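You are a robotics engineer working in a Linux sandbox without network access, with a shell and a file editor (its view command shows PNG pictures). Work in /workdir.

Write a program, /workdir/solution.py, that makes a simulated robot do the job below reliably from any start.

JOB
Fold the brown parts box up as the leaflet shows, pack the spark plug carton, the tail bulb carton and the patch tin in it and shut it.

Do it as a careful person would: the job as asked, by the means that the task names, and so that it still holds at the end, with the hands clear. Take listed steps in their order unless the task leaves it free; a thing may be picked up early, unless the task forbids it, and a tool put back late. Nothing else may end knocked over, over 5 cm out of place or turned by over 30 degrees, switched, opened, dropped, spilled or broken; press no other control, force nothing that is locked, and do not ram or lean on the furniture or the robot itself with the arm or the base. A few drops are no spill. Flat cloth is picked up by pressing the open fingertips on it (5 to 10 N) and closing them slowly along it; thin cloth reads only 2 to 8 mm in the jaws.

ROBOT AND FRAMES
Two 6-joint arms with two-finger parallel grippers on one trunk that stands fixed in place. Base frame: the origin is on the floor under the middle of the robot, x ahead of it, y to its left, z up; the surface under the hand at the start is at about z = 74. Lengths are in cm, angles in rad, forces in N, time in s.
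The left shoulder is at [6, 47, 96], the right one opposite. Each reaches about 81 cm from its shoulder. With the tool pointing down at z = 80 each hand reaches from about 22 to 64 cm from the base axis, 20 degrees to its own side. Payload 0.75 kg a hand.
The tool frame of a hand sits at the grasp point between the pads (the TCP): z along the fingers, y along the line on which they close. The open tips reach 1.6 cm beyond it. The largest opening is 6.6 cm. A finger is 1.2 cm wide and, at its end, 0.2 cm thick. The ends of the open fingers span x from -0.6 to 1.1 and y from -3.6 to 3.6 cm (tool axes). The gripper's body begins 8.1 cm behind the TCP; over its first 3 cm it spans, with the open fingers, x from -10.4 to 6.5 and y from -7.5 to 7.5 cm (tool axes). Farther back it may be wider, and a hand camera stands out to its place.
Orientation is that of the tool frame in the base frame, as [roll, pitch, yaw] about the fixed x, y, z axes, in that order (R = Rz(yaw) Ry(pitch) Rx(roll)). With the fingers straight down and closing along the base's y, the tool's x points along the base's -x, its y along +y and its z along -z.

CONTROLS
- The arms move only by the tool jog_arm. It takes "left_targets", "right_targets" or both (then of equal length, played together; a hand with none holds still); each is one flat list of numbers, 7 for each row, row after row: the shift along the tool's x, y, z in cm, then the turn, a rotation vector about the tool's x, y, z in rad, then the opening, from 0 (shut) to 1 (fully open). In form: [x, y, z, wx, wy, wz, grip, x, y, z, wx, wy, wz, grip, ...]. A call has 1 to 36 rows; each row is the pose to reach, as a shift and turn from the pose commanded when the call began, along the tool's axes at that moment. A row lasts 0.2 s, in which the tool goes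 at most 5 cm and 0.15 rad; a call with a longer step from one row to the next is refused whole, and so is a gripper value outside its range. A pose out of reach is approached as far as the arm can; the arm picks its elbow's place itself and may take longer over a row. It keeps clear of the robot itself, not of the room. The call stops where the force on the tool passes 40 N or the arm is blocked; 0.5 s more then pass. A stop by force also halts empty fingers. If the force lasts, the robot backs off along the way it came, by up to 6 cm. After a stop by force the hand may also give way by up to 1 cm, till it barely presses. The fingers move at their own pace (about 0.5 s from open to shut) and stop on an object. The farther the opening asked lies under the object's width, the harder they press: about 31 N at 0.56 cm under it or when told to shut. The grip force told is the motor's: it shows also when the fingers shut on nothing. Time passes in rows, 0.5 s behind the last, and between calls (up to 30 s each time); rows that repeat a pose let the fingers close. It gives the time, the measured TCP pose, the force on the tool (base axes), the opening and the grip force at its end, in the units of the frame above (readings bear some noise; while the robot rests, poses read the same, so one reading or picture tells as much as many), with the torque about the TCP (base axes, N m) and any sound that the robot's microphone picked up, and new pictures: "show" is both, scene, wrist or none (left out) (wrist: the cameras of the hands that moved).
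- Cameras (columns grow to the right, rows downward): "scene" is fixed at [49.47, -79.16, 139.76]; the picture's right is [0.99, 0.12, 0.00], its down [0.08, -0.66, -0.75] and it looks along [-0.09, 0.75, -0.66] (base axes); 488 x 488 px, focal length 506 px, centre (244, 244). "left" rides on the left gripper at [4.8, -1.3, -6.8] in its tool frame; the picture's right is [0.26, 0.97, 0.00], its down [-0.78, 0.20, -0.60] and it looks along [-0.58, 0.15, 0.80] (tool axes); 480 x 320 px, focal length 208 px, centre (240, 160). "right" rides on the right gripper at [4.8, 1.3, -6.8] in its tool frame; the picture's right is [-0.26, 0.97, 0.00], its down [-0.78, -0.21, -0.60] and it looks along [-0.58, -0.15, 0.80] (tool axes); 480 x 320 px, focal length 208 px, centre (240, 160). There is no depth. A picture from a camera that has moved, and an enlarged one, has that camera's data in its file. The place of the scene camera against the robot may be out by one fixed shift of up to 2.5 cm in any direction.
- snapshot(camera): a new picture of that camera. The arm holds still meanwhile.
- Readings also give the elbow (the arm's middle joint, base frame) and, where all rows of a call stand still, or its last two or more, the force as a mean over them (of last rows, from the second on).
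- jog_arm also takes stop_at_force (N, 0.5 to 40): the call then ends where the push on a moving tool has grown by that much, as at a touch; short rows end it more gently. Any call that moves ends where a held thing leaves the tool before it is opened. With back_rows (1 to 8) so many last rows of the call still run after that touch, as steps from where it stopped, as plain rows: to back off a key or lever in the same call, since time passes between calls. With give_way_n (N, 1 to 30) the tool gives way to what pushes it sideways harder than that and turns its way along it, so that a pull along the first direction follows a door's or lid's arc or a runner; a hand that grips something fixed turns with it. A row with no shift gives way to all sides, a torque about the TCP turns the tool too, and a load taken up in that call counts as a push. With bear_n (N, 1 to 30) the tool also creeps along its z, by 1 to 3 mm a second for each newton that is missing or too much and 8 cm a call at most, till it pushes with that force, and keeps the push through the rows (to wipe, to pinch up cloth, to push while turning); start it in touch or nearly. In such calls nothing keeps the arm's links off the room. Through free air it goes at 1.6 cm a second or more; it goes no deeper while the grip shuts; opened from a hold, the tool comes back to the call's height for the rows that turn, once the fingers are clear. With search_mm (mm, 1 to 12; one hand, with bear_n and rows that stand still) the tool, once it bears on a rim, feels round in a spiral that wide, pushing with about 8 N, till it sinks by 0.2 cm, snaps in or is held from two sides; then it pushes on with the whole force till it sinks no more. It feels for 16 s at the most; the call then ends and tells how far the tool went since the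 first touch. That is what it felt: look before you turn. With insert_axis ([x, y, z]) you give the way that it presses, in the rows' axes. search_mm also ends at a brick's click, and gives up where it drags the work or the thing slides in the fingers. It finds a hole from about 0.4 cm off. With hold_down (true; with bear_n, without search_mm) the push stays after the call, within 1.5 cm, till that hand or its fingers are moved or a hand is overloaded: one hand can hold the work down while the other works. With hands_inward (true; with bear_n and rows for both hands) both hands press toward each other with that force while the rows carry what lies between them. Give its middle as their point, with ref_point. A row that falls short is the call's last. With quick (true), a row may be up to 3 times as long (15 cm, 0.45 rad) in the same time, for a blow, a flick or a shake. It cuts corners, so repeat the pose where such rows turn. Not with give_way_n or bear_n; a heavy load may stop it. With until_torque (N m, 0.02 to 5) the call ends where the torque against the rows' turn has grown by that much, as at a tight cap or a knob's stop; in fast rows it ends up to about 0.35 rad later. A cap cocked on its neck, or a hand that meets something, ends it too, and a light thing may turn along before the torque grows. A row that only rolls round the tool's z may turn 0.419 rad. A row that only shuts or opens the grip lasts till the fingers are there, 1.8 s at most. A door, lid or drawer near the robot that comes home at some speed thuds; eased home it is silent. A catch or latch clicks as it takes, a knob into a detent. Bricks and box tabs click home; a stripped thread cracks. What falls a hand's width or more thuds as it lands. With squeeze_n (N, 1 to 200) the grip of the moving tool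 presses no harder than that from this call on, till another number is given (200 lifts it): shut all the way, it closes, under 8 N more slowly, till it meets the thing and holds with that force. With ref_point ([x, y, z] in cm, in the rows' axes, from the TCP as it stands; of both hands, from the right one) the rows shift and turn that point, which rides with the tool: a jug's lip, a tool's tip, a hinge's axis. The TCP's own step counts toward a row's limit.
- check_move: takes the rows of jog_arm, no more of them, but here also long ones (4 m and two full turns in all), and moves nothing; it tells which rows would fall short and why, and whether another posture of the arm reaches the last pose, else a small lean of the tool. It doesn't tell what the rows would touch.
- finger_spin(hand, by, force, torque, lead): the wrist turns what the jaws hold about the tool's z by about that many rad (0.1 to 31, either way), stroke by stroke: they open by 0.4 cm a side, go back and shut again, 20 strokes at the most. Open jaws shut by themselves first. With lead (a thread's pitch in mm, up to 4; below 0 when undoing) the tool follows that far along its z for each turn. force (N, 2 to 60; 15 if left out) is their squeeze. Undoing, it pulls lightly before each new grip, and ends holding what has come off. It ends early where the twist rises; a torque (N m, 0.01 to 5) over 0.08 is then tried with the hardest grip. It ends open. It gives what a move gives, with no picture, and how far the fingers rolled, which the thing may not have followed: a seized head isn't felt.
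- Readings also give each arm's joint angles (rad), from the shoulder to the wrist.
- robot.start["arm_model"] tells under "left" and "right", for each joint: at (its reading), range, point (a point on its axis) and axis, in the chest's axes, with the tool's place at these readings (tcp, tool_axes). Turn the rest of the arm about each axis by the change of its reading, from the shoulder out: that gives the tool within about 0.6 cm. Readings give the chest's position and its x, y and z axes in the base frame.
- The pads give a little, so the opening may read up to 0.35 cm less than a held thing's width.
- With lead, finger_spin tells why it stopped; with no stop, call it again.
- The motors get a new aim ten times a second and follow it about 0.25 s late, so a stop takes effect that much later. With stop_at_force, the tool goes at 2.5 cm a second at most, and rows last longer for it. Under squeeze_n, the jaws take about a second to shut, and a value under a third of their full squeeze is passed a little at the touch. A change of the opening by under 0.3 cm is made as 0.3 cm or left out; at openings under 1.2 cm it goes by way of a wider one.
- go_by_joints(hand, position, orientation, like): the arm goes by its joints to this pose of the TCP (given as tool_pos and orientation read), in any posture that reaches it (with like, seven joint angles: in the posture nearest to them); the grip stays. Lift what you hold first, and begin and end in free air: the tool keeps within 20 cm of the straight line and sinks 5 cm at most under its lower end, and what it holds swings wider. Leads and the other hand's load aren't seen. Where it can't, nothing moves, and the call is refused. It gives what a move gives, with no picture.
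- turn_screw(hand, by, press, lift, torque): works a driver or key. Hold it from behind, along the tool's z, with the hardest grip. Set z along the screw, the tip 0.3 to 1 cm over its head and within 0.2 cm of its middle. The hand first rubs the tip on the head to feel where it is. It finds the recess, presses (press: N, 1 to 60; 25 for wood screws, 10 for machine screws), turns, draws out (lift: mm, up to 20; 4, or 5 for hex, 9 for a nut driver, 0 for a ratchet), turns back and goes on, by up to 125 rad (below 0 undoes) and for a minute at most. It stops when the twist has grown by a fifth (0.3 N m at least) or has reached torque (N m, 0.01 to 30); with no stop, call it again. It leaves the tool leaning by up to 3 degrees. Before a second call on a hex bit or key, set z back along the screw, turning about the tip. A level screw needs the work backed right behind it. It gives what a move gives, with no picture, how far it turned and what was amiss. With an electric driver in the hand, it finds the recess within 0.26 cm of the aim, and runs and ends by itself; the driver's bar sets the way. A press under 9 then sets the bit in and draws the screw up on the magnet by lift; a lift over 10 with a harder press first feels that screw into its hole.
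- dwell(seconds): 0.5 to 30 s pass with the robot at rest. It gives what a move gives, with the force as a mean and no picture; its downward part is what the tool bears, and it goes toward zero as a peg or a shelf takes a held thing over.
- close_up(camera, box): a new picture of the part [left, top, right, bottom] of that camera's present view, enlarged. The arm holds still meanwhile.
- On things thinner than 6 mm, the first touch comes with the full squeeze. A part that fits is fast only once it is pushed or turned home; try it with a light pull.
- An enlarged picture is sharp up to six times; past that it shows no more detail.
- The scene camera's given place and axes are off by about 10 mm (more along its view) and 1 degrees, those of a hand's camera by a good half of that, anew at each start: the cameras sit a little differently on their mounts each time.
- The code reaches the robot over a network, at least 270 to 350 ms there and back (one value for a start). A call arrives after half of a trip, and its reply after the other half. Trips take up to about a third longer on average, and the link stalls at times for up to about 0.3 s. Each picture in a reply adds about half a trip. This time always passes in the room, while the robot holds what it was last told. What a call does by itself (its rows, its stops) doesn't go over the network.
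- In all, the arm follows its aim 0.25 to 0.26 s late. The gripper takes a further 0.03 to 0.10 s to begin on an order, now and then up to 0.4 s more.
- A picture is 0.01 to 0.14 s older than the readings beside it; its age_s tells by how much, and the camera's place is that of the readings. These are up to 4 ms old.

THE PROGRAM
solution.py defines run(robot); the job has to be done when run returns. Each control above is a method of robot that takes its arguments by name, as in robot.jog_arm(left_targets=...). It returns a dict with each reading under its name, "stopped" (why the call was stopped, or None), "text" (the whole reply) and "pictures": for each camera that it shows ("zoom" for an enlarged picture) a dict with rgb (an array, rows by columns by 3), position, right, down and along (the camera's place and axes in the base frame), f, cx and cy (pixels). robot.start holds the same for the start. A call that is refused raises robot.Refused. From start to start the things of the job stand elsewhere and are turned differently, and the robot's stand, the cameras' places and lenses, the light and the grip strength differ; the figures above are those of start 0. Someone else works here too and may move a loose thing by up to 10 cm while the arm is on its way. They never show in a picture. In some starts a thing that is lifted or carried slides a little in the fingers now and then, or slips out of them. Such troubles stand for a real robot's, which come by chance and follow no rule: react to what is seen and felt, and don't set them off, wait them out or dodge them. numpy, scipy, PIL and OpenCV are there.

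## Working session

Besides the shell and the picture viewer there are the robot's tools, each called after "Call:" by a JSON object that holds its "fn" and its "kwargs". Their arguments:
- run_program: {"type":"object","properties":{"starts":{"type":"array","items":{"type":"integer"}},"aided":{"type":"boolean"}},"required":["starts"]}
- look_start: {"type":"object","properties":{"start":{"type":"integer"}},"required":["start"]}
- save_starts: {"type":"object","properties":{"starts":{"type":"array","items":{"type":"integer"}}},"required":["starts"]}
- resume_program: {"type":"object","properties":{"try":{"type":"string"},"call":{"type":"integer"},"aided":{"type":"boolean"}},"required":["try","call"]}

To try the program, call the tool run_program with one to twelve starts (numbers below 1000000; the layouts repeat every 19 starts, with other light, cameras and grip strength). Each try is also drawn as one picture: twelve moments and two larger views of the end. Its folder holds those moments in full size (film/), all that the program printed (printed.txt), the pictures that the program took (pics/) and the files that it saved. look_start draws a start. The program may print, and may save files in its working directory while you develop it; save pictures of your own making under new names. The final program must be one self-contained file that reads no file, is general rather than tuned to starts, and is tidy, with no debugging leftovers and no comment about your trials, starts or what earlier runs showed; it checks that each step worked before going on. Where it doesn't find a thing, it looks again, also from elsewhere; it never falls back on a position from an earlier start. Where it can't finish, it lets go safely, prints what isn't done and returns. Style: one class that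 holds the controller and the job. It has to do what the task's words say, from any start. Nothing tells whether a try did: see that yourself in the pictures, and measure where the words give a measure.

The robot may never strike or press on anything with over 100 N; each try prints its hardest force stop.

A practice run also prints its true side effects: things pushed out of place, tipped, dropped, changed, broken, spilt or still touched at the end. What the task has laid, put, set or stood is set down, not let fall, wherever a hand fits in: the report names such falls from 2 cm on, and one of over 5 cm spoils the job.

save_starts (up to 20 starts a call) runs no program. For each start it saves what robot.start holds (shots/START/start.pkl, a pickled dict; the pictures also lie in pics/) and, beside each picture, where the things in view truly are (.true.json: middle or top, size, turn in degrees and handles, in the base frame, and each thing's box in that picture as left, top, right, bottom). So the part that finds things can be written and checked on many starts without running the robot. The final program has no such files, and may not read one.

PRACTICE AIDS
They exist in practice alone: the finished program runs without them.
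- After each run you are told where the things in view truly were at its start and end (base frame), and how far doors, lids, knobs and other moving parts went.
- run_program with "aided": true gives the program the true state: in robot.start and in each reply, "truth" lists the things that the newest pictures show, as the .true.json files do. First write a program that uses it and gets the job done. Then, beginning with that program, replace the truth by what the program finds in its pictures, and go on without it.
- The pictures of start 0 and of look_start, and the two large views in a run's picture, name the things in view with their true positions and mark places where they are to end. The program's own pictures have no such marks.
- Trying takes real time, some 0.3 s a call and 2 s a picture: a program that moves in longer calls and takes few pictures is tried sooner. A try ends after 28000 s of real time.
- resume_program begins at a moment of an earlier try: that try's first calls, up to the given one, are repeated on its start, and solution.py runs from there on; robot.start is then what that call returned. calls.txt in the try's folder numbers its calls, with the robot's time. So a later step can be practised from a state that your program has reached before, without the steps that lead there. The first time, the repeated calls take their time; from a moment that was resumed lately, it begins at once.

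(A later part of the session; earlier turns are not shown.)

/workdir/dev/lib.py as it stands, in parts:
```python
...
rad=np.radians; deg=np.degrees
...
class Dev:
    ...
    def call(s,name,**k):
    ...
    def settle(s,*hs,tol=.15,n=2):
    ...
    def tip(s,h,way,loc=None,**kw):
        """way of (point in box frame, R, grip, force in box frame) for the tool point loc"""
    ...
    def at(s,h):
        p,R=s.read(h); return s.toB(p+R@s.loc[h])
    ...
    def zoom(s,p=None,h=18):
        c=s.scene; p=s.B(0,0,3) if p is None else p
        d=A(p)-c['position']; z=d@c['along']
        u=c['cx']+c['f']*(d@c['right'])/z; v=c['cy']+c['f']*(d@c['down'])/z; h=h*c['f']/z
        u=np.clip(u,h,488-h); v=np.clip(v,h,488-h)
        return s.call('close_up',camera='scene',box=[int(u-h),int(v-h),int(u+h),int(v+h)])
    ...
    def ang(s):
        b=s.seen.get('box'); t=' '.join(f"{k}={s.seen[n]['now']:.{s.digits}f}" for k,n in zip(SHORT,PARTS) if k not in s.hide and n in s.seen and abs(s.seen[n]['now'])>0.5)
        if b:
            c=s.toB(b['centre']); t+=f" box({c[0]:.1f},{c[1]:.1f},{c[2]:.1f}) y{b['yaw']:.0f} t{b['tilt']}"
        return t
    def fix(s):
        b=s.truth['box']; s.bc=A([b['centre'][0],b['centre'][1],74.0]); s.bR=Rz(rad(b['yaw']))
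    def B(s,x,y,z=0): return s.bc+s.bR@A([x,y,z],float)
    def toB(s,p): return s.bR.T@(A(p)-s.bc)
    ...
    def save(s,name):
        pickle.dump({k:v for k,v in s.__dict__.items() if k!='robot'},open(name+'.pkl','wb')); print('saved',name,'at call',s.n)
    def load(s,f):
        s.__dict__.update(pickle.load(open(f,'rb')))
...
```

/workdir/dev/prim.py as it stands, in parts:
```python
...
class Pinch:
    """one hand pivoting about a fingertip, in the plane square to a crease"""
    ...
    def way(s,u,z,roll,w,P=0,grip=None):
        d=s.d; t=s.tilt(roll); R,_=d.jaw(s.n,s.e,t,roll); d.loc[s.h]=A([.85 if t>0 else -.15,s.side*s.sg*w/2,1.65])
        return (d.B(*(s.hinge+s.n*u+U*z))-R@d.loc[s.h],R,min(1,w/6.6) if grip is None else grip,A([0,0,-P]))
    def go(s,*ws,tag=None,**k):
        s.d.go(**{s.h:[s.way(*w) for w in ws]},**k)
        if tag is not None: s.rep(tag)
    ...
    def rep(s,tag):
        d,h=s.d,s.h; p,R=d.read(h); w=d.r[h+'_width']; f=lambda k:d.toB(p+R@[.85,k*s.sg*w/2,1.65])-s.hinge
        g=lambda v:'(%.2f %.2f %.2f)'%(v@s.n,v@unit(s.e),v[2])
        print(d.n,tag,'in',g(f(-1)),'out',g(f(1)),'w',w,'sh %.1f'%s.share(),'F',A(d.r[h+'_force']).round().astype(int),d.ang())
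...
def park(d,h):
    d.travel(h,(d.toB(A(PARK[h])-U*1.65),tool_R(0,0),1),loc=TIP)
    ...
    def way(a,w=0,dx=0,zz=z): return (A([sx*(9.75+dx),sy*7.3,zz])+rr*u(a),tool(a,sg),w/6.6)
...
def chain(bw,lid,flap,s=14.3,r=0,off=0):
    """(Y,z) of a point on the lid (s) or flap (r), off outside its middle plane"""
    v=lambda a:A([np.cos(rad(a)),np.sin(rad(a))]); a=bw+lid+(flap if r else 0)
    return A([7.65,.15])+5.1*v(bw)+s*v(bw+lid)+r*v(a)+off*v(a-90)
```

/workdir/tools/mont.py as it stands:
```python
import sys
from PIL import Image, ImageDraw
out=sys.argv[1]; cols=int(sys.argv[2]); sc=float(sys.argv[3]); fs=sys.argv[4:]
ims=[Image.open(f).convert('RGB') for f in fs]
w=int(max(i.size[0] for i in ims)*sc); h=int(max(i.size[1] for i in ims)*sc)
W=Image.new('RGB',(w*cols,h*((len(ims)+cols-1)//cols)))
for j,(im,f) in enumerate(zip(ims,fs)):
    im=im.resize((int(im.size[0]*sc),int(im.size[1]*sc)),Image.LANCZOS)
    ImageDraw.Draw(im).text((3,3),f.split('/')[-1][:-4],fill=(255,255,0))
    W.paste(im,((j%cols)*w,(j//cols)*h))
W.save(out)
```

Call:
{"fn": "resume_program", "kwargs": {"try": "063_start11", "call": 283, "aided": true}}

```text
start 11: the program ran to its end; ended at 805 s after 13 calls; force stops 0; side effects: kit box lid is still touched; picture: runs/067_start11/film.png
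truly, at the start (base frame, cm): brown parts box middle [44.5, 6.3, 74.1], turned 180.0 degrees; spark plug carton middle [37.9, 43.3, 75.2], turned -113.0 degrees; brown parts box inside top [44.5, 6.1, 74.3], turned 180.0 degrees; tail bulb carton middle [64.9, 19.1, 75.3], turned 61.0 degrees; patch tin middle [54.6, -40.4, 75.0], turned -101.0 degrees; brown parts box right lid wing middle [33.2, -13.9, 74.1], turned to 0.0 degrees (shut 90.0, open 0.0); brown parts box right back ear middle [32.2, -3.8, 74.1], turned to 0.0 degrees (shut 90.0, open 0.0); brown parts box lid middle [44.3, -13.6, 74.1], turned to 0.0 degrees (shut 90.0, open 0.0); brown parts box right front ear middle [32.3, 16.6, 74.1], turned to -0.0 degrees (shut 90.0, open 0.0); brown parts box back wall middle [44.4, -3.9, 74.1], turned to -0.0 degrees (shut 90.0, open 0.0); brown parts box inner wall middle [44.6, 22.3, 74.1], turned to -0.0 degrees (shut 90.0, open 0.0); brown parts box lid flap middle [44.3, -22.9, 74.1], turned to 0.0 degrees (shut 90.0, open 0.0); brown parts box wall top middle [44.6, 19.4, 74.1], turned to -0.0 degrees (shut 90.0, open 0.0); brown parts box front wall middle [44.5, 16.5, 74.1], turned to -0.0 degrees (shut 90.0, open 0.0); brown parts box right side middle [32.3, 6.4, 74.1], turned to 0.0 degrees (shut 90.0, open 0.0); brown parts box left lid wing middle [55.5, -14.0, 74.1], turned to 0.0 degrees (shut 90.0, open 0.0)
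truly, at the end (base frame, cm): brown parts box middle [42.2, 5.9, 74.1], turned 179.0 degrees; spark plug carton middle [37.9, 43.3, 75.2], turned -113.0 degrees; tail bulb carton middle [64.9, 19.1, 75.3], turned 61.0 degrees; patch tin middle [54.6, -40.4, 75.0], turned -101.0 degrees; brown parts box back wall middle [42.0, -3.2, 76.3], turned to 55.4 degrees (shut 90.0, open 0.0); brown parts box wall top middle [42.3, 13.2, 79.3], turned to 81.1 degrees (shut 90.0, open 0.0); brown parts box lid middle [42.0, -4.2, 85.5], turned to 38.1 degrees (shut 90.0, open 0.0); brown parts box inner wall middle [42.3, 12.8, 76.8], turned to 98.0 degrees (shut 90.0, open 0.0); brown parts box front wall middle [42.3, 13.5, 76.7], turned to 89.5 degrees (shut 90.0, open 0.0); brown parts box right lid wing middle [33.0, -2.1, 85.7], turned to 93.8 degrees (shut 90.0, open 0.0); brown parts box right side middle [32.5, 6.0, 76.7], turned to 88.8 degrees (shut 90.0, open 0.0); brown parts box right back ear middle [35.2, -1.4, 76.8], turned to 88.0 degrees (shut 90.0, open 0.0); brown parts box right front ear middle [35.5, 13.3, 76.8], turned to 89.6 degrees (shut 90.0, open 0.0); brown parts box lid flap middle [42.1, -2.0, 93.8], turned to 53.3 degrees (shut 90.0, open 0.0); brown parts box left lid wing middle [51.1, -2.4, 85.7], turned to 93.5 degrees (shut 90.0, open 0.0); brown parts box left side middle [51.9, 5.7, 76.7], turned to 89.0 degrees (shut 90.0, open 0.0)
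truly, parts that move: brown parts box right lid wing turns from 90 (shut) to 0 (open) degrees: 0 at the start, 0 to 93.8 on the way, 93.8 at the end; brown parts box right back ear turns from 90 (shut) to 0 (open) degrees: 0 at the start, 0 to 90 on the way, 88 at the end; brown parts box lid turns from 90 (shut) to 0 (open) degrees: 0 at the start, 0 to 65.2 on the way, 38.1 at the end; brown parts box right front ear turns from 90 (shut) to 0 (open) degrees: -0 at the start, -0 to 89.6 on the way, 89.6 at the end; brown parts box back wall turns from 90 (shut) to 0 (open) degrees: -0 at the start, -0 to 90.5 on the way, 55.4 at the end; brown parts box inner wall turns from 90 (shut) to 0 (open) degrees: -0 at the start, -0 to 98 on the way, 98 at the end; brown parts box lid flap turns from 90 (shut) to 0 (open) degrees: 0 at the start, 0 to 89.4 on the way, 53.3 at the end; brown parts box wall top turns from 90 (shut) to 0 (open) degrees: -0 at the start, -0 to 81.1 on the way, 81.1 at the end
284 shift in (9.53 0.05 0.76) out (9.53 0.05 0.76) w 0.0 sh 0.2 F [-2 -2  2] bw=90.5 lid=59.0 flap=62.6 box(-0.0,0.3,0.1) y178 t0
285 stop in (9.53 -0.09 -0.22) out (9.53 -0.09 -0.22) w 0.0 sh 0.5 F [ 5  5 14] bw=90.5 lid=59.1 flap=62.6 box(-0.0,0.3,0.1) y178 t0
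286 r 2.33 off 0.34 l [ 0.17 -6.35 11.27] err [ 0.16  0.06 -0.22] F [ 0 -1  1] bw=90.4 lid=59.7 flap=66.2 box(0.2,0.5,0.1) y178 t0
287 r 2.25 off 0.33 l [ 0.18 -6.19 11.23] err [0.18 0.22 0.03] F [ 0 -1  2] bw=90.4 lid=59.5 flap=70.2 box(0.2,0.5,0.1) y178 t0
288 r 2.30 off 0.28 l [ 0.13 -6.17 10.86] err [ 0.13  0.24 -0.03] F [ 0 -3  2] bw=90.4 lid=60.2 flap=73.9 box(0.2,0.5,0.1) y178 t0
289 r 2.32 off 0.26 l [ 0.22 -6.17 10.6 ] err [0.21 0.24 0.  ] F [-1 -3  3] bw=90.4 lid=60.8 flap=76.5 box(0.2,0.5,0.1) y178 t0
290 r 2.29 off 0.33 l [ 0.15 -6.11 10.45] err [0.15 0.29 0.15] F [-1 -3  2] bw=90.5 lid=61.3 flap=78.7 box(0.2,0.6,0.1) y178 t0
291 r 2.29 off 0.37 l [ 0.09 -6.17 10.07] err [0.09 0.21 0.02] F [ 0 -4  3] bw=90.5 lid=62.6 flap=81.4 box(0.2,0.6,0.1) y178 t0
292 r 2.18 off 0.39 l [ 0.11 -6.14  9.96] err [0.1  0.21 0.16] F [-1 -4  4] bw=90.5 lid=63.3 flap=83.0 box(0.2,0.6,0.1) y178 t0
293 r 2.20 off 0.36 l [ 0.07 -6.12  9.78] err [0.07 0.2  0.23] F [-1 -3  3] bw=90.5 lid=63.7 flap=84.4 box(0.1,0.6,0.1) y177 t0
294 r 2.25 off 0.39 l [ 0.11 -6.17  9.44] err [0.11 0.13 0.14] F [-1 -4  2] bw=90.5 lid=64.7 flap=86.7 box(0.1,0.6,0.1) y177 t0
295 r 2.20 off 0.41 l [ 0.08 -6.12  9.31] err [0.08 0.13 0.21] F [-1 -4  2] bw=90.5 lid=65.2 flap=89.4 box(0.1,0.6,0.1) y177 t0
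296 r 2.05 off -12.59 l [ 1.29 -5.08  8.9 ] err [ 1.26  1.12 -0.  ] F [ 1 -1  1] bw=56.9 lid=38.4 flap=53.9 box(0.2,-6.0,0.2) y179 t0
```

```bash
cd /workdir; ls runs/067_start11/pics runs/067_start11/film; python3 tools/mont.py pics/a.png 2 1.4 $(ls runs/067_start11/pics/*left.png | tail -3) ; tail -14 runs/067_start11/joints.txt | cut -c1-200
```

```text
runs/067_start11/film:
00_784s.png
01_784s.png
02_784s.png
03_784s.png
04_784s.png
05_784s.png
06_805s.png
07_805s.png
08_805s.png
09_805s.png
10_805s.png
11_805s.png

runs/067_start11/pics:
339_zoom.json
339_zoom.png
342_left.json
342_left.png
346_left.json
346_left.png
350_left.json
350_left.png
284 r q [0.77 0.72 1.52 0.14 0.68 0.73] D [  6. -14.  -8.  -5.  -3.   8.] E [-1.  1. -0. -2. -1. -1.] dir [ 1.  1. -1. -1.  1.  1.] t [-0.08  0.15  0.19  0.25 -0.76  0.11] e [ 0.04 -0.03 -0.04] F [-2.
285 r q [0.77 0.74 1.52 0.14 0.66 0.73] D [  5.   2.  21. -10.  13.   3.] E [ 1.  8.  0. -1. -5.  0.] dir [ 1.  1.  1. -1.  1. -1.] t [-0.08  0.15  0.19  0.25 -0.76  0.11] e [-0.09 -0.02 -0.42] F [ 5.
286 l q [-0.65  0.56  1.65 -0.94  0.73  1.64] D [-11. -14. -12. -12.   5.  12.] E [ -4.   3.  -2.  11.   1. -14.] dir [-1.  1.  1. -1. -1.  1.] t [ 0.41 -0.11  0.69 -0.93 -0.94 -0.07] e [-0.16 -0.05 -
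287 l q [-0.65  0.56  1.65 -0.95  0.73  1.64] D [ -9. -11. -11. -12.   6.  14.] E [ -7.  -0.  -3.  11.  -1. -16.] dir [-1.  1.  1. -1. -1.  1.] t [ 0.41 -0.11  0.69 -0.93 -0.94 -0.07] e [-0.19 -0.21  
288 l q [-0.65  0.57  1.65 -0.96  0.72  1.66] D [-10. -13.  -9. -11.   7.   9.] E [ -7.   2.  -5.  10.  -2. -11.] dir [-1.  1.  1. -1. -1.  1.] t [ 0.41 -0.11  0.69 -0.93 -0.94 -0.07] e [-0.14 -0.23 -
289 l q [-0.65  0.57  1.65 -0.96  0.72  1.67] D [-11. -12.  -9. -11.   4.   9.] E [ -7.   1.  -4.  10.   2. -11.] dir [-1.  1.  1. -1. -1.  1.] t [ 0.41 -0.11  0.69 -0.93 -0.94 -0.07] e [-0.22 -0.23  
290 l q [-0.65  0.58  1.65 -0.98  0.72  1.68] D [-12. -11.  -9.  -7.   5.   7.] E [-7. -1. -5.  6.  0. -9.] dir [-1.  1.  1. -1. -1.  1.] t [ 0.41 -0.11  0.69 -0.93 -0.94 -0.07] e [-0.16 -0.29  0.15] 
291 l q [-0.65  0.58  1.65 -0.98  0.71  1.69] D [-15. -12. -11.  -6.   8.   5.] E [-5.  1. -3.  5. -3. -7.] dir [-1.  1.  1. -1. -1.  1.] t [ 0.41 -0.11  0.69 -0.93 -0.94 -0.07] e [-0.1  -0.2   0.02] 
292 l q [-0.65  0.59  1.65 -0.99  0.71  1.69] D [-16. -10. -10.  -6.   6.   9.] E [ -5.  -2.  -3.   5.   0. -11.] dir [-1.  1.  1. -1. -1.  1.] t [ 0.41 -0.11  0.69 -0.93 -0.94 -0.07] e [-0.11 -0.21  
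293 l q [-0.65  0.59  1.65 -0.99  0.71  1.7 ] D [-18.  -9. -10.  -7.   6.   9.] E [ -5.  -3.  -4.   6.   0. -11.] dir [-1.  1.  1. -1. -1.  1.] t [ 0.41 -0.11  0.69 -0.93 -0.94 -0.07] e [-0.08 -0.2   
294 l q [-0.65  0.59  1.66 -1.    0.7   1.7 ] D [-19.  -9. -14.  -6.   8.   9.] E [ -4.  -4.   0.   4.  -2. -11.] dir [-1.  1.  1. -1. -1.  1.] t [ 0.41 -0.11  0.69 -0.93 -0.94 -0.07] e [-0.11 -0.12  
295 l q [-0.65  0.6   1.66 -1.01  0.7   1.71] D [-23.  -8. -18.  -1.   8.   5.] E [-3. -5.  1. -1. -1. -7.] dir [-1.   1.   0.5 -1.  -1.   1. ] t [ 0.41 -0.11  0.69 -0.93 -0.94 -0.07] e [-0.09 -0.13  
296 l q [-0.68  0.61  1.66 -1.01  0.7   1.72] D [  3. -11. -22.  -4.   7.   6.] E [-31.  -1.   2.   2.  -1.  -8.] dir [-1.  1. -0. -1. -1.  1.] t [ 0.41 -0.11  0.69 -0.93 -0.94 -0.07] e [-1.3  -1.07 -
```

View /workdir/pics/a.png

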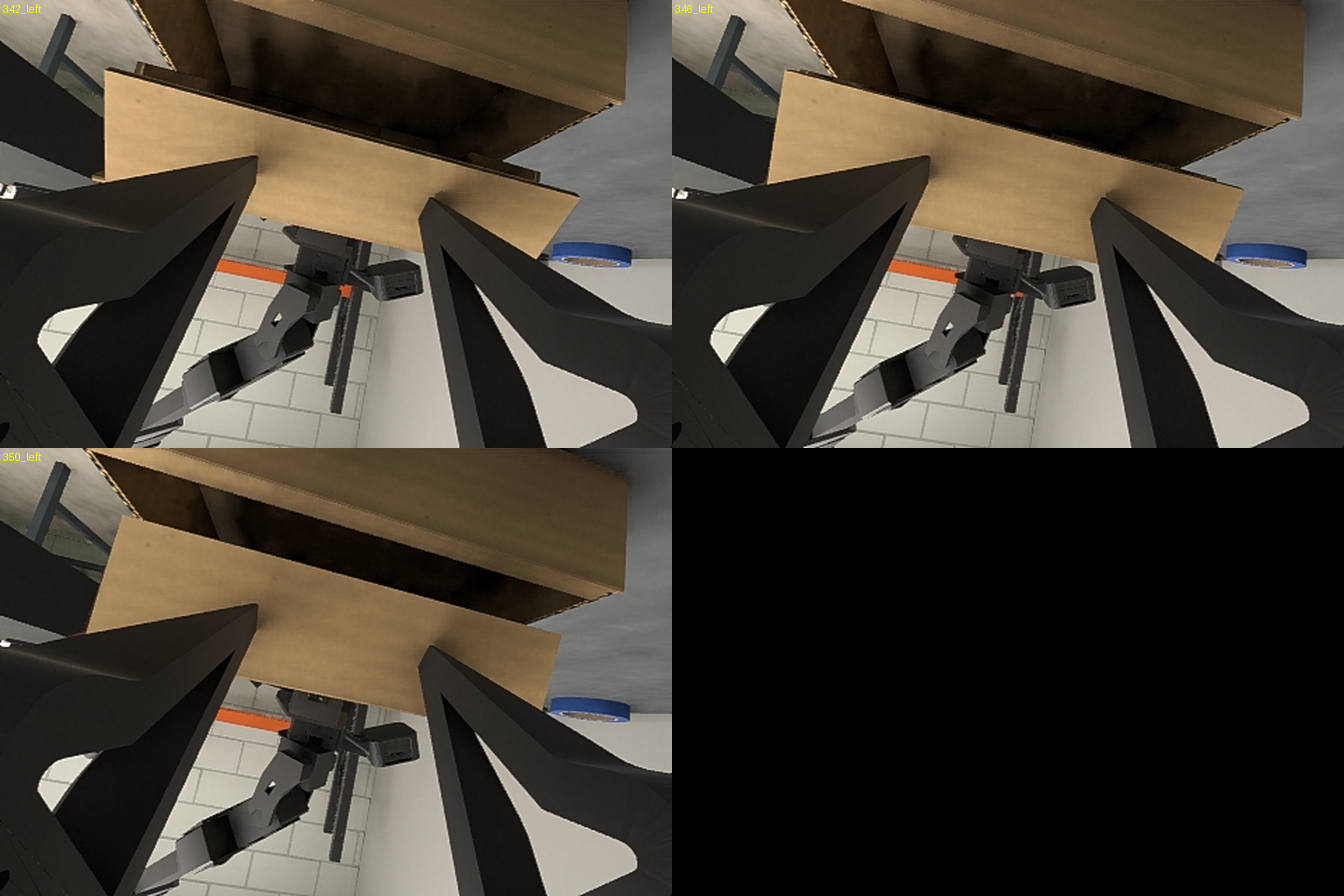

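```bash
cd /workdir; cat > dev/e23.py <<'E'
def run(robot):
    d=Dev(robot); d.load('/workdir/runs/062_start11/half.pkl'); d.fix(); d.hide=('Rbe','Lbe','Rs','Ls','Rfe','Lfe','fw','top','in','Rw','Lw'); d.digits=1
    k=Pinch(d,'right',(0,0,0),(0,1,0),(-1,0,0),3); k.side=0
    d.tip('left',[((0,-7.4,5.8),N,N,(0,0,0)),((0,-11,9),),((0,-14,14),)])
    v=Pinch(d,'left',(0,0,0),(0,-1,0),(-1,0,0),8); v.side=1
    def L(ws,tag='',w=4.2,ro=-40,**kw):
        d.go(left=[(*v.way(-y,z,ro,w)[:3],d.bR@[0,f,-p]) for y,z,f,p in ws],**kw)
        b,l,f=[d.truth[n]['now'] for n in('back wall','lid','lid flap')]; x=d.at('left')-d.toB(d.truth['box']['centre'])*[1,1,0]; x=x[1:]-chain(b,l,0); a=rad(b+l+f)
        d.rep('left',tag+' r %.2f off %.2f'%(x@[np.cos(a),np.sin(a)],x@[np.sin(a),-np.cos(a)]))
    L([(-13,17,0,0),(-6.4,16,0,0)],'above'); d.settle('left')
    L([(-6.4,13.5,0,0),(-6.6,12,0,.5)],'on flap',step=.7,rest=2)
    k.go((5,12,-45,0),(12,8,-12,0),(12,1,-12,0),tag='away'); d.settle('right')
    k.go((9.2,.8,-12,0),step=1,tag='behind'); d.settle('right'); k.go((9.2,.2,-12,0),(9.2,.2,-12,0,15),step=.5,rest=2,tag='stop'); d.zoom(d.B(0,0,6),18); d.save('backed')
    for y,z,f in((-6.6,10.5,1),(-6.5,9.3,1.5),(-6.3,8.5,2),(-6,8,2.5),(-5.7,7.6,3),(-5.4,7.2,4),(-5.4,6.8,4),(-5.5,6.4,4),(-5.7,6,4)):
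        L([(y,z,f,.5)],'push',step=.5,rest=1)
        if d.seen.get('lid',{}).get('now',90)<50: return
    d.zoom(d.B(0,0,6),18); d.save('in')
E
cat dev/lib.py dev/prim.py dev/e23.py > solution.py
```

```text
(no output)
```

Call:
{"fn": "resume_program", "kwargs": {"try": "062_start11", "call": 275, "aided": true}}

```text
start 11: the program ran to its end; ended at 805 s after 21 calls; force stops 0; side effects: kit box flap is still touched; kit box back is still touched; picture: runs/068_start11/film.png
truly, at the start (base frame, cm): brown parts box middle [44.5, 6.3, 74.1], turned 180.0 degrees; spark plug carton middle [37.9, 43.3, 75.2], turned -113.0 degrees; brown parts box inside top [44.5, 6.1, 74.3], turned 180.0 degrees; tail bulb carton middle [64.9, 19.1, 75.3], turned 61.0 degrees; patch tin middle [54.6, -40.4, 75.0], turned -101.0 degrees; brown parts box right lid wing middle [33.2, -13.9, 74.1], turned to 0.0 degrees (shut 90.0, open 0.0); brown parts box right back ear middle [32.2, -3.8, 74.1], turned to 0.0 degrees (shut 90.0, open 0.0); brown parts box lid middle [44.3, -13.6, 74.1], turned to 0.0 degrees (shut 90.0, open 0.0); brown parts box right front ear middle [32.3, 16.6, 74.1], turned to -0.0 degrees (shut 90.0, open 0.0); brown parts box back wall middle [44.4, -3.9, 74.1], turned to -0.0 degrees (shut 90.0, open 0.0); brown parts box inner wall middle [44.6, 22.3, 74.1], turned to -0.0 degrees (shut 90.0, open 0.0); brown parts box lid flap middle [44.3, -22.9, 74.1], turned to 0.0 degrees (shut 90.0, open 0.0); brown parts box wall top middle [44.6, 19.4, 74.1], turned to -0.0 degrees (shut 90.0, open 0.0); brown parts box front wall middle [44.5, 16.5, 74.1], turned to -0.0 degrees (shut 90.0, open 0.0); brown parts box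 right side middle [32.3, 6.4, 74.1], turned to 0.0 degrees (shut 90.0, open 0.0); brown parts box left lid wing middle [55.5, -14.0, 74.1], turned to 0.0 degrees (shut 90.0, open 0.0)
truly, at the end (base frame, cm): brown parts box middle [41.8, -0.7, 74.1], turned -180.0 degrees; spark plug carton middle [37.9, 43.3, 75.2], turned -113.0 degrees; tail bulb carton middle [64.9, 19.1, 75.3], turned 61.0 degrees; patch tin middle [54.6, -40.4, 75.0], turned -101.0 degrees; brown parts box lid flap middle [41.8, 5.0, 81.4], turned to 118.8 degrees (shut 90.0, open 0.0); brown parts box back wall middle [41.8, -8.3, 76.7], turned to 90.5 degrees (shut 90.0, open 0.0); brown parts box wall top middle [41.8, 6.7, 79.3], turned to 81.1 degrees (shut 90.0, open 0.0); brown parts box lid middle [41.8, -1.4, 81.3], turned to 72.5 degrees (shut 90.0, open 0.0); brown parts box inner wall middle [41.8, 6.3, 76.8], turned to 98.0 degrees (shut 90.0, open 0.0); brown parts box front wall middle [41.8, 7.0, 76.7], turned to 89.5 degrees (shut 90.0, open 0.0); brown parts box left back ear middle [48.7, -8.0, 76.7], turned to 90.0 degrees (shut 90.0, open 0.0); brown parts box right back ear middle [35.0, -8.0, 76.8], turned to 90.0 degrees (shut 90.0, open 0.0); brown parts box left lid wing middle [50.9, -0.5, 79.6], turned to 93.5 degrees (shut 90.0, open 0.0); brown parts box right lid wing middle [32.7, -0.6, 79.6], turned to 93.8 degrees (shut 90.0, open 0.0); brown parts box left side middle [51.5, -0.6, 76.7], turned to 89.0 degrees (shut 90.0, open 0.0); brown parts box right side middle [32.1, -0.7, 76.7], turned to 88.8 degrees (shut 90.0, open 0.0)
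truly, parts that move: brown parts box right lid wing turns from 90 (shut) to 0 (open) degrees: 0 at the start, 0 to 93.8 on the way, 93.8 at the end; brown parts box right back ear turns from 90 (shut) to 0 (open) degrees: 0 at the start, 0 to 90 on the way, 90 at the end; brown parts box lid turns from 90 (shut) to 0 (open) degrees: 0 at the start, 0 to 72.5 on the way, 72.5 at the end; brown parts box right front ear turns from 90 (shut) to 0 (open) degrees: -0 at the start, -0 to 89.6 on the way, 89.6 at the end; brown parts box back wall turns from 90 (shut) to 0 (open) degrees: -0 at the start, -0 to 90.5 on the way, 90.5 at the end; brown parts box inner wall turns from 90 (shut) to 0 (open) degrees: -0 at the start, -0 to 98 on the way, 98 at the end; brown parts box lid flap turns from 90 (shut) to 0 (open) degrees: 0 at the start, 0 to 120.8 on the way, 118.8 at the end; brown parts box wall top turns from 90 (shut) to 0 (open) degrees: -0 at the start, -0 to 81.1 on the way, 81.1 at the end
277 above r 1.74 off 2.72 l [-0.06 -6.3  15.91] err [-0.08  0.11 -0.1 ] F [ 2 -2  2] bw=90.5 lid=52.9 flap=52.7 box(0.0,0.0,0.1) y178 t0
280 on flap r 2.65 off 0.31 l [-0.04 -6.75 12.15] err [-0.03 -0.17  0.16] F [0 0 2] bw=90.5 lid=55.8 flap=63.1 box(0.1,0.0,0.1) y178 t0
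281 away in (12.02 0.13 1.02) out (12.02 0.13 1.02) w 0.0 sh 0.8 F [0 0 1] bw=90.5 lid=56.1 flap=63.1 box(0.1,0.0,0.1) y178 t0
282 behind in (9.18 0.21 0.84) out (9.18 0.21 0.84) w 0.0 sh 0.5 F [-1 -1  1] bw=90.5 lid=56.3 flap=63.1 box(0.1,0.0,0.1) y178 t0
285 stop in (9.29 -0.30 -0.15) out (9.29 -0.30 -0.15) w 0.0 sh 0.0 F [5 6 9] bw=90.5 lid=56.7 flap=63.1 box(0.1,0.0,0.1) y178 t0
saved backed at call 286
287 push r 2.64 off 0.26 l [ 0.06 -6.74 10.65] err [ 0.07 -0.14  0.15] F [-1 -1  2] bw=90.5 lid=60.4 flap=70.6 box(0.1,0.3,0.1) y178 t0
288 push r 2.69 off 0.22 l [ 0.08 -6.62  9.43] err [ 0.08 -0.12  0.13] F [-1 -2  2] bw=90.5 lid=63.4 flap=82.2 box(0.1,0.3,0.1) y178 t0
289 push r 2.66 off 0.21 l [ 0.1  -6.59  8.56] err [ 0.09 -0.28  0.05] F [ 1 -4  2] bw=90.5 lid=66.4 flap=87.3 box(0.1,0.3,0.1) y178 t0
290 push r 2.59 off 0.17 l [ 0.09 -6.11  8.21] err [ 0.09 -0.1   0.21] F [ 1 -5  2] bw=90.4 lid=67.3 flap=98.2 box(0.1,0.3,0.1) y178 t0
291 push r 2.65 off 0.18 l [ 0.11 -5.77  7.74] err [ 0.12 -0.06  0.14] F [ 2 -5  2] bw=90.4 lid=68.6 flap=107.7 box(0.1,0.3,0.1) y178 t0
292 push r 2.66 off 0.16 l [ 0.06 -5.29  7.42] err [0.09 0.09 0.23] F [ 0 -6  2] bw=90.4 lid=69.9 flap=118.7 box(0.1,0.3,0.1) y178 t0
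293 push r 2.69 off 0.17 l [ 0.11 -5.29  7.04] err [0.13 0.1  0.25] F [ 0 -5  3] bw=90.4 lid=71.4 flap=119.8 box(0.1,0.3,0.1) y178 t0
294 push r 2.93 off 0.20 l [ 0.36 -5.24  6.66] err [0.38 0.25 0.26] F [-2 -2  2] bw=90.5 lid=72.0 flap=120.8 box(0.3,0.3,0.2) y179 t0
295 push r 3.15 off 0.26 l [ 0.61 -5.35  6.3 ] err [0.62 0.34 0.31] F [-1 -2  2] bw=90.5 lid=72.5 flap=119.1 box(0.4,0.3,0.1) y-180 t0
saved in at call 296
```

```bash
cd /workdir; cat > dev/e24.py <<'E'
def run(robot):
    d=Dev(robot); d.load('/workdir/runs/068_start11/in.pkl'); d.hide=('Rbe','Lbe','Rs','Ls','Rfe','Lfe','fw','top','in','Rw','Lw'); d.digits=1
    k=Pinch(d,'right',(0,0,0),(0,1,0),(-1,0,0),3); k.side=0
    v=Pinch(d,'left',(0,0,0),(0,-1,0),(-1,0,0),8); v.side=1
    def L(ws,tag='',w=4.2,ro=-40,**kw):
        d.go(left=[(*v.way(-y,z,ro,w)[:3],d.bR@[0,f,-p]) for y,z,f,p in ws],**kw)
        b,l,f=[d.truth[n]['now'] for n in('back wall','lid','lid flap')]; x=d.at('left')-d.toB(d.truth['box']['centre'])*[1,1,0]; x=x[1:]-chain(b,l,0); a=rad(b+l+f)
        d.rep('left',tag+' r %.2f off %.2f'%(x@[np.cos(a),np.sin(a)],x@[np.sin(a),-np.cos(a)]))
    for y,z,f in((-6.1,5.7,2),(-6.6,5.6,0),(-7.5,5.6,0),(-8.3,5.6,0)):
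        L([(y,z,f,.5)],'push',step=.5,rest=1)
    d.zoom(d.B(0,0,6),18)
    for y,z,f,p in((-8.5,4.6,0,1),(-8.5,3.6,0,1),(-8.5,2.8,0,2),(-8.5,2.7,0,8)):
        L([(y,z,f,p)],'down',step=.5,rest=1)
    d.call('dwell',seconds=4)
    k.go((9.2,.2,-12,0,0),(11,3,-12,0),(14,12,-12,0),tag='away'); park(d,'right'); d.zoom(d.B(0,0,6),18); d.save('pressed')
    L([(-8.5,2.8,0,0),(-9,6,0,0),(-11,12,0,0)],'free',step=1); d.call('dwell',seconds=10); d.zoom(d.B(0,0,6),18); d.hide=(); print(d.ang()); d.call('dwell',seconds=30);  d.zoom(d.B(0,0,6),18); print(d.ang())
E
cat dev/lib.py dev/prim.py dev/e24.py > solution.py
```

```text
(no output)
```

Call:
{"fn": "resume_program", "kwargs": {"try": "068_start11", "call": 296, "aided": true}}

```text
start 11: the program ran to its end; ended at 876 s after 18 calls; force stops 0; side effects: none; picture: runs/069_start11/film.png
truly, at the start (base frame, cm): brown parts box middle [44.5, 6.3, 74.1], turned 180.0 degrees; spark plug carton middle [37.9, 43.3, 75.2], turned -113.0 degrees; brown parts box inside top [44.5, 6.1, 74.3], turned 180.0 degrees; tail bulb carton middle [64.9, 19.1, 75.3], turned 61.0 degrees; patch tin middle [54.6, -40.4, 75.0], turned -101.0 degrees; brown parts box right lid wing middle [33.2, -13.9, 74.1], turned to 0.0 degrees (shut 90.0, open 0.0); brown parts box right back ear middle [32.2, -3.8, 74.1], turned to 0.0 degrees (shut 90.0, open 0.0); brown parts box lid middle [44.3, -13.6, 74.1], turned to 0.0 degrees (shut 90.0, open 0.0); brown parts box right front ear middle [32.3, 16.6, 74.1], turned to -0.0 degrees (shut 90.0, open 0.0); brown parts box back wall middle [44.4, -3.9, 74.1], turned to -0.0 degrees (shut 90.0, open 0.0); brown parts box inner wall middle [44.6, 22.3, 74.1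], turned to -0.0 degrees (shut 90.0, open 0.0); brown parts box lid flap middle [44.3, -22.9, 74.1], turned to 0.0 degrees (shut 90.0, open 0.0); brown parts box wall top middle [44.6, 19.4, 74.1], turned to -0.0 degrees (shut 90.0, open 0.0); brown parts box front wall middle [44.5, 16.5, 74.1], turned to -0.0 degrees (shut 90.0, open 0.0); brown parts box right side middle [32.3, 6.4, 74.1], turned to 0.0 degrees (shut 90.0, open 0.0); brown parts box left lid wing middle [55.5, -14.0, 74.1], turned to 0.0 degrees (shut 90.0, open 0.0)
truly, at the end (base frame, cm): brown parts box middle [42.1, 1.8, 74.1], turned 178.0 degrees; spark plug carton middle [37.9, 43.3, 75.2], turned -113.0 degrees; tail bulb carton middle [64.9, 19.1, 75.3], turned 61.0 degrees; patch tin middle [54.6, -40.4, 75.0], turned -101.0 degrees; brown parts box lid flap middle [42.3, 8.1, 80.4], turned to 92.8 degrees (shut 90.0, open 0.0); brown parts box wall top middle [42.4, 9.1, 79.2], turned to 94.2 degrees (shut 90.0, open 0.0); brown parts box front wall middle [42.4, 9.5, 76.7], turned to 89.5 degrees (shut 90.0, open 0.0); brown parts box lid middle [42.1, 0.8, 80.9], turned to 80.4 degrees (shut 90.0, open 0.0); brown parts box inner wall middle [42.3, 8.8, 76.7], turned to 84.9 degrees (shut 90.0, open 0.0); brown parts box right front ear middle [35.6, 9.4, 76.7], turned to 89.6 degrees (shut 90.0, open 0.0); brown parts box left lid wing middle [51.2, 1.2, 79.1], turned to 93.3 degrees (shut 90.0, open 0.0); brown parts box right lid wing middle [33.0, 1.9, 79.1], turned to 93.7 degrees (shut 90.0, open 0.0); brown parts box left side middle [51.8, 1.5, 76.7], turned to 89.8 degrees (shut 90.0, open 0.0); brown parts box right side middle [32.4, 2.1, 76.7], turned to 89.8 degrees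 (shut 90.0, open 0.0); brown parts box back wall middle [41.8, -6.0, 76.7], turned to 86.4 degrees (shut 90.0, open 0.0); brown parts box left back ear middle [48.6, -5.8, 76.7], turned to 89.4 degrees (shut 90.0, open 0.0)
truly, parts that move: brown parts box right lid wing turns from 90 (shut) to 0 (open) degrees: 0 at the start, 0 to 93.8 on the way, 93.7 at the end; brown parts box right back ear turns from 90 (shut) to 0 (open) degrees: 0 at the start, 0 to 90 on the way, 89.4 at the end; brown parts box lid turns from 90 (shut) to 0 (open) degrees: 0 at the start, 0 to 81.7 on the way, 80.4 at the end; brown parts box right front ear turns from 90 (shut) to 0 (open) degrees: -0 at the start, -0 to 90.6 on the way, 89.6 at the end; brown parts box back wall turns from 90 (shut) to 0 (open) degrees: -0 at the start, -0 to 90.5 on the way, 86.4 at the end; brown parts box inner wall turns from 90 (shut) to 0 (open) degrees: -0 at the start, -0 to 98 on the way, 84.9 at the end; brown parts box lid flap turns from 90 (shut) to 0 (open) degrees: 0 at the start, 0 to 120.8 on the way, 92.8 at the end; brown parts box wall top turns from 90 (shut) to 0 (open) degrees: -0 at the start, -0 to 94.2 on the way, 94.2 at the end
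297 push r 3.26 off 0.17 l [ 0.61 -5.73  5.84] err [0.61 0.37 0.14] F [ 0 -2  1] bw=90.5 lid=73.9 flap=110.7 box(0.3,0.3,0.1) y179 t0
298 push r 3.19 off 0.28 l [ 0.18 -6.57  5.75] err [0.19 0.03 0.15] F [-3  2 -1] bw=90.2 lid=75.1 flap=97.7 box(-0.0,0.3,0.1) y179 t0
299 push r 3.22 off 0.26 l [ 0.22 -7.43  5.83] err [0.23 0.06 0.23] F [-3  3 -1] bw=89.5 lid=75.4 flap=96.8 box(0.1,-0.6,0.1) y179 t0
300 push r 3.25 off 0.29 l [ 0.22 -8.15  5.84] err [0.23 0.13 0.24] F [-2  3  0] bw=88.9 lid=75.9 flap=96.0 box(0.1,-1.3,0.1) y178 t0
302 down r 3.10 off 0.33 l [ 0.15 -8.13  5.41] err [0.16 0.32 0.82] F [ 1  2 12] bw=86.4 lid=80.7 flap=94.7 box(0.1,-1.4,0.2) y178 t0
303 down r 3.14 off 0.33 l [ 0.08 -7.89  5.25] err [0.09 0.53 1.66] F [ 3  0 18] bw=86.4 lid=81.0 flap=99.3 box(0.1,-1.4,0.1) y178 t0
304 down r 3.12 off 0.33 l [ 0.   -7.59  5.1 ] err [0.04 0.8  2.33] F [ 4 -3 22] bw=86.5 lid=81.4 flap=104.9 box(0.1,-1.4,0.1) y178 t0
305 down r 3.11 off 0.36 l [-0.05 -7.54  5.06] err [-0.01  0.84  2.38] F [ 5 -3 27] bw=86.5 lid=81.6 flap=106.3 box(0.1,-1.4,0.1) y178 t0
307 away in (14.00 -0.00 11.94) out (14.00 -0.00 11.94) w 0.0 sh -0.0 F [ 2  1 -2] bw=86.5 lid=81.7 flap=106.6 box(0.1,-1.4,0.1) y178 t0
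saved pressed at call 309
310 free r -2.96 off 3.47 l [  0.17 -11.03  12.05] err [ 0.18 -0.02  0.05] F [-2  1 -2] bw=86.4 lid=80.4 flap=92.8 box(0.2,-2.2,0.1) y178 t0
Rs=89.8 Ls=89.8 Rfe=89.6 Lbe=89.4 fw=89.5 top=94.2 in=84.9 bw=86.4 lid=80.4 Rw=93.7 Lw=93.3 flap=92.8 box(0.2,-2.2,0.1) y178 t0
Rs=89.8 Ls=89.8 Rfe=89.6 Lbe=89.4 fw=89.5 top=94.2 in=84.9 bw=86.4 lid=80.4 Rw=93.7 Lw=93.3 flap=92.8 box(0.2,-2.2,0.1) y178 t0
```

```bash
cd /workdir; cat > dev/e24.py <<'E'
def run(robot):
    d=Dev(robot); d.load('/workdir/runs/069_start11/pressed.pkl'); d.hide=('Rbe','Lbe','Rs','Ls','Rfe','Lfe','Rw','Lw'); d.digits=1
    v=Pinch(d,'left',(0,0,0),(0,-1,0),(-1,0,0),8); v.side=1
    d.go(left=[v.way(8.5,2.8,-40,4.2,0),v.way(9,6,-40,4.2,0),v.way(11,12,-40,4.2,0)],step=1); d.fix()
    v.side=0
    v.go((5,11,-10,0),(5,8.5,-10,0),tag='over'); d.settle('left')
    for z,P in((7,1),(6.5,2),(6,3),(5.5,3),(5.4,6),(5.4,10)):
        v.go((5,z,-10,0,P),step=.4,rest=2,tag='press')
    d.call('dwell',seconds=4); d.zoom(d.B(0,0,3),15)
    v.go((5,5.4,-10,0,0),(5,12,-10,0,0),tag='free'); d.call('dwell',seconds=10); d.zoom(d.B(0,0,3),15); d.hide=(); print(d.ang()); d.call('dwell',seconds=30);  d.zoom(d.B(0,0,3),15); print(d.ang()); print(d.truth)
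E
cat dev/lib.py dev/prim.py dev/e24.py > solution.py
```

```text
(no output)
```

Call:
{"fn": "resume_program", "kwargs": {"try": "069_start11", "call": 309, "aided": true}}

```text
start 11: the program ran to its end; ended at 897 s after 16 calls; force stops 0; side effects: none; picture: runs/070_start11/film.png
truly, at the start (base frame, cm): brown parts box middle [44.5, 6.3, 74.1], turned 180.0 degrees; spark plug carton middle [37.9, 43.3, 75.2], turned -113.0 degrees; brown parts box inside top [44.5, 6.1, 74.3], turned 180.0 degrees; tail bulb carton middle [64.9, 19.1, 75.3], turned 61.0 degrees; patch tin middle [54.6, -40.4, 75.0], turned -101.0 degrees; brown parts box right lid wing middle [33.2, -13.9, 74.1], turned to 0.0 degrees (shut 90.0, open 0.0); brown parts box right back ear middle [32.2, -3.8, 74.1], turned to 0.0 degrees (shut 90.0, open 0.0); brown parts box lid middle [44.3, -13.6, 74.1], turned to 0.0 degrees (shut 90.0, open 0.0); brown parts box right front ear middle [32.3, 16.6, 74.1], turned to -0.0 degrees (shut 90.0, open 0.0); brown parts box back wall middle [44.4, -3.9, 74.1], turned to -0.0 degrees (shut 90.0, open 0.0); brown parts box inner wall middle [44.6, 22.3, 74.1], turned to -0.0 degrees (shut 90.0, open 0.0); brown parts box lid flap middle [44.3, -22.9, 74.1], turned to 0.0 degrees (shut 90.0, open 0.0); brown parts box wall top middle [44.6, 19.4, 74.1], turned to -0.0 degrees (shut 90.0, open 0.0); brown parts box front wall middle [44.5, 16.5, 74.1], turned to -0.0 degrees (shut 90.0, open 0.0); brown parts box right side middle [32.3, 6.4, 74.1], turned to 0.0 degrees (shut 90.0, open 0.0); brown parts box left lid wing middle [55.5, -14.0, 74.1], turned to 0.0 degrees (shut 90.0, open 0.0)
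truly, at the end (base frame, cm): brown parts box middle [42.0, 1.9, 74.2], turned 178.0 degrees; spark plug carton middle [37.9, 43.3, 75.2], turned -113.0 degrees; tail bulb carton middle [64.9, 19.1, 75.3], turned 61.0 degrees; patch tin middle [54.6, -40.4, 75.0], turned -101.0 degrees; brown parts box wall top middle [42.3, 9.3, 79.2], turned to 94.3 degrees (shut 90.0, open 0.0); brown parts box lid middle [42.0, 1.2, 78.9], turned to 94.9 degrees (shut 90.0, open 0.0); brown parts box inner wall middle [42.3, 8.9, 76.7], turned to 84.9 degrees (shut 90.0, open 0.0); brown parts box front wall middle [42.3, 9.6, 76.7], turned to 89.5 degrees (shut 90.0, open 0.0); brown parts box lid flap middle [42.2, 8.5, 76.5], turned to 84.8 degrees (shut 90.0, open 0.0); brown parts box right front ear middle [35.5, 9.5, 76.7], turned to 89.6 degrees (shut 90.0, open 0.0); brown parts box left lid wing middle [51.1, 1.2, 77.0], turned to 92.9 degrees (shut 90.0, open 0.0); brown parts box left side middle [51.7, 1.6, 76.7], turned to 89.8 degrees (shut 90.0, open 0.0); brown parts box right lid wing middle [32.9, 1.8, 77.0], turned to 93.3 degrees (shut 90.0, open 0.0); brown parts box right side middle [32.4, 2.2, 76.7], turned to 89.8 degrees (shut 90.0, open 0.0); brown parts box back wall middle [41.8, -5.8, 76.7], turned to 87.7 degrees (shut 90.0, open 0.0); brown parts box right back ear middle [35.0, -5.2, 76.7], turned to 89.5 degrees (shut 90.0, open 0.0)
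truly, parts that move: brown parts box right lid wing turns from 90 (shut) to 0 (open) degrees: 0 at the start, 0 to 93.7 on the way, 93.3 at the end; brown parts box right back ear turns from 90 (shut) to 0 (open) degrees: 0 at the start, 0 to 89.5 on the way, 89.5 at the end; brown parts box lid turns from 90 (shut) to 0 (open) degrees: 0 at the start, 0 to 94.9 on the way, 94.9 at the end; brown parts box right front ear turns from 90 (shut) to 0 (open) degrees: -0 at the start, -0 to 90.5 on the way, 89.6 at the end; brown parts box back wall turns from 90 (shut) to 0 (open) degrees: -0 at the start, -0 to 90.5 on the way, 87.7 at the end; brown parts box inner wall turns from 90 (shut) to 0 (open) degrees: -0 at the start, -0 to 98 on the way, 84.9 at the end; brown parts box lid flap turns from 90 (shut) to 0 (open) degrees: 0 at the start, 0 to 118.9 on the way, 84.8 at the end; brown parts box wall top turns from 90 (shut) to 0 (open) degrees: -0 at the start, -0 to 94.3 on the way, 94.3 at the end
centre': [42.0, 1.2, 78.9], 'moves': 'turns', 'axis': [-1.0, 0.03, 0.0], 'pivot': [41.8, -5.9, 79.2], 'now': 94.9, 'shut_open': [90.0, 0.0]}, 'right front ear': {'name': 'brown parts box right front ear', 'centre': [35.5, 9.5, 76.7], 'handles': [[37.8, 9.4, 76.3]], 'moves': 'turns', 'axis': [0.0, 0.0, -1.0], 'pivot': [32.6, 9.6, 76.8], 'now': 89.6, 'shut_open': [90.0, 0.0]}, 'back wall': {'name': 'brown parts box back wall', 'centre': [41.8, -5.8, 76.7], 'moves': 'turns', 'axis': [-1.0, 0.03, 0.0], 'pivot': [41.8, -5.7, 74.2], 'now': 87.7, 'shut_open': [90.0, 0.0]}, 'inner wall': {'name': 'brown parts box inner wall', 'centre': [42.3, 8.9, 76.7], 'handles': [[42.3, 8.9, 75.0]], 'moves': 'turns', 'axis': [1.0, -0.03, 0.0], 'pivot': [42.3, 9.0, 79.2], 'now': 84.9, 'shut_open':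 [90.0, 0.0]}, 'lid flap': {'name': 'brown parts box lid flap', 'centre': [42.2, 8.5, 76.5], 'handles': [[42.2, 8.5, 75.1]], 'moves': 'turns', 'axis': [-1.0, 0.03, 0.0], 'pivot': [42.2, 8.4, 78.6], 'now': 84.8, 'shut_open': [90.0, 0.0]}, 'wall top': {'name': 'brown parts box wall top', 'centre': [42.3, 9.3, 79.2], 'moves': 'turns', 'axis': [1.0, -0.03, 0.0], 'pivot': [42.3, 9.6, 79.2], 'now': 94.3, 'shut_open': [90.0, 0.0]}, 'front wall': {'name': 'brown parts box front wall', 'centre': [42.3, 9.6, 76.7], 'moves': 'turns', 'axis': [1.0, -0.03, 0.0], 'pivot': [42.3, 9.6, 74.1], 'now': 89.5, 'shut_open': [90.0, 0.0]}, 'right side': {'name': 'brown parts box right side', 'centre': [32.4, 2.2, 76.7], 'moves': 'turns', 'axis': [0.03, 1.0, 0.0], 'pivot': [32.4, 2.2, 74.2], 'now': 89.8, 'shut_open': [90.0, 0.0]}, 'left lid wing': {'name': 'brown parts box left lid wing', 'centre': [51.1, 1.2, 77.0], 'handles': [[51.1, 2.3, 75.4]], 'moves': 'turns', 'axis': [0.03, 1.0, -0.05], 'pivot': [51.2, 0.9, 78.9], 'now': 92.9, 'shut_open': [90.0, 0.0]}, 'left front ear': {'name': 'brown parts box left front ear', 'centre': [49.1, 6.3, 76.8], 'handles': [[46.8, 6.4, 75.8]], 'moves': 'turns', 'axis': [0.02, 0.0, 1.0], 'pivot': [52.0, 6.1, 76.8], 'now': 89.6, 'shut_open': [90.0, 0.0]}, 'left side': {'name': 'brown parts box left side', 'centre': [51.7, 1.6, 76.7], 'moves': 'turns', 'axis': [-0.03, -1.0, 0.0], 'pivot': [51.7, 1.6, 74.2], 'now': 89.8, 'shut_open': [90.0, 0.0]}, 'left back ear': {'name': 'brown parts box left back ear', 'centre': [48.8, -6.5, 76.7], 'handles': [[46.6, -6.5, 75.7]], 'moves': 'turns', 'axis': [0.0, 0.0, -1.0], 'pivot': [51.6, -6.6, 76.8], 'now': 89.4, 'shut_open': [90.0, 0.0]}}
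```

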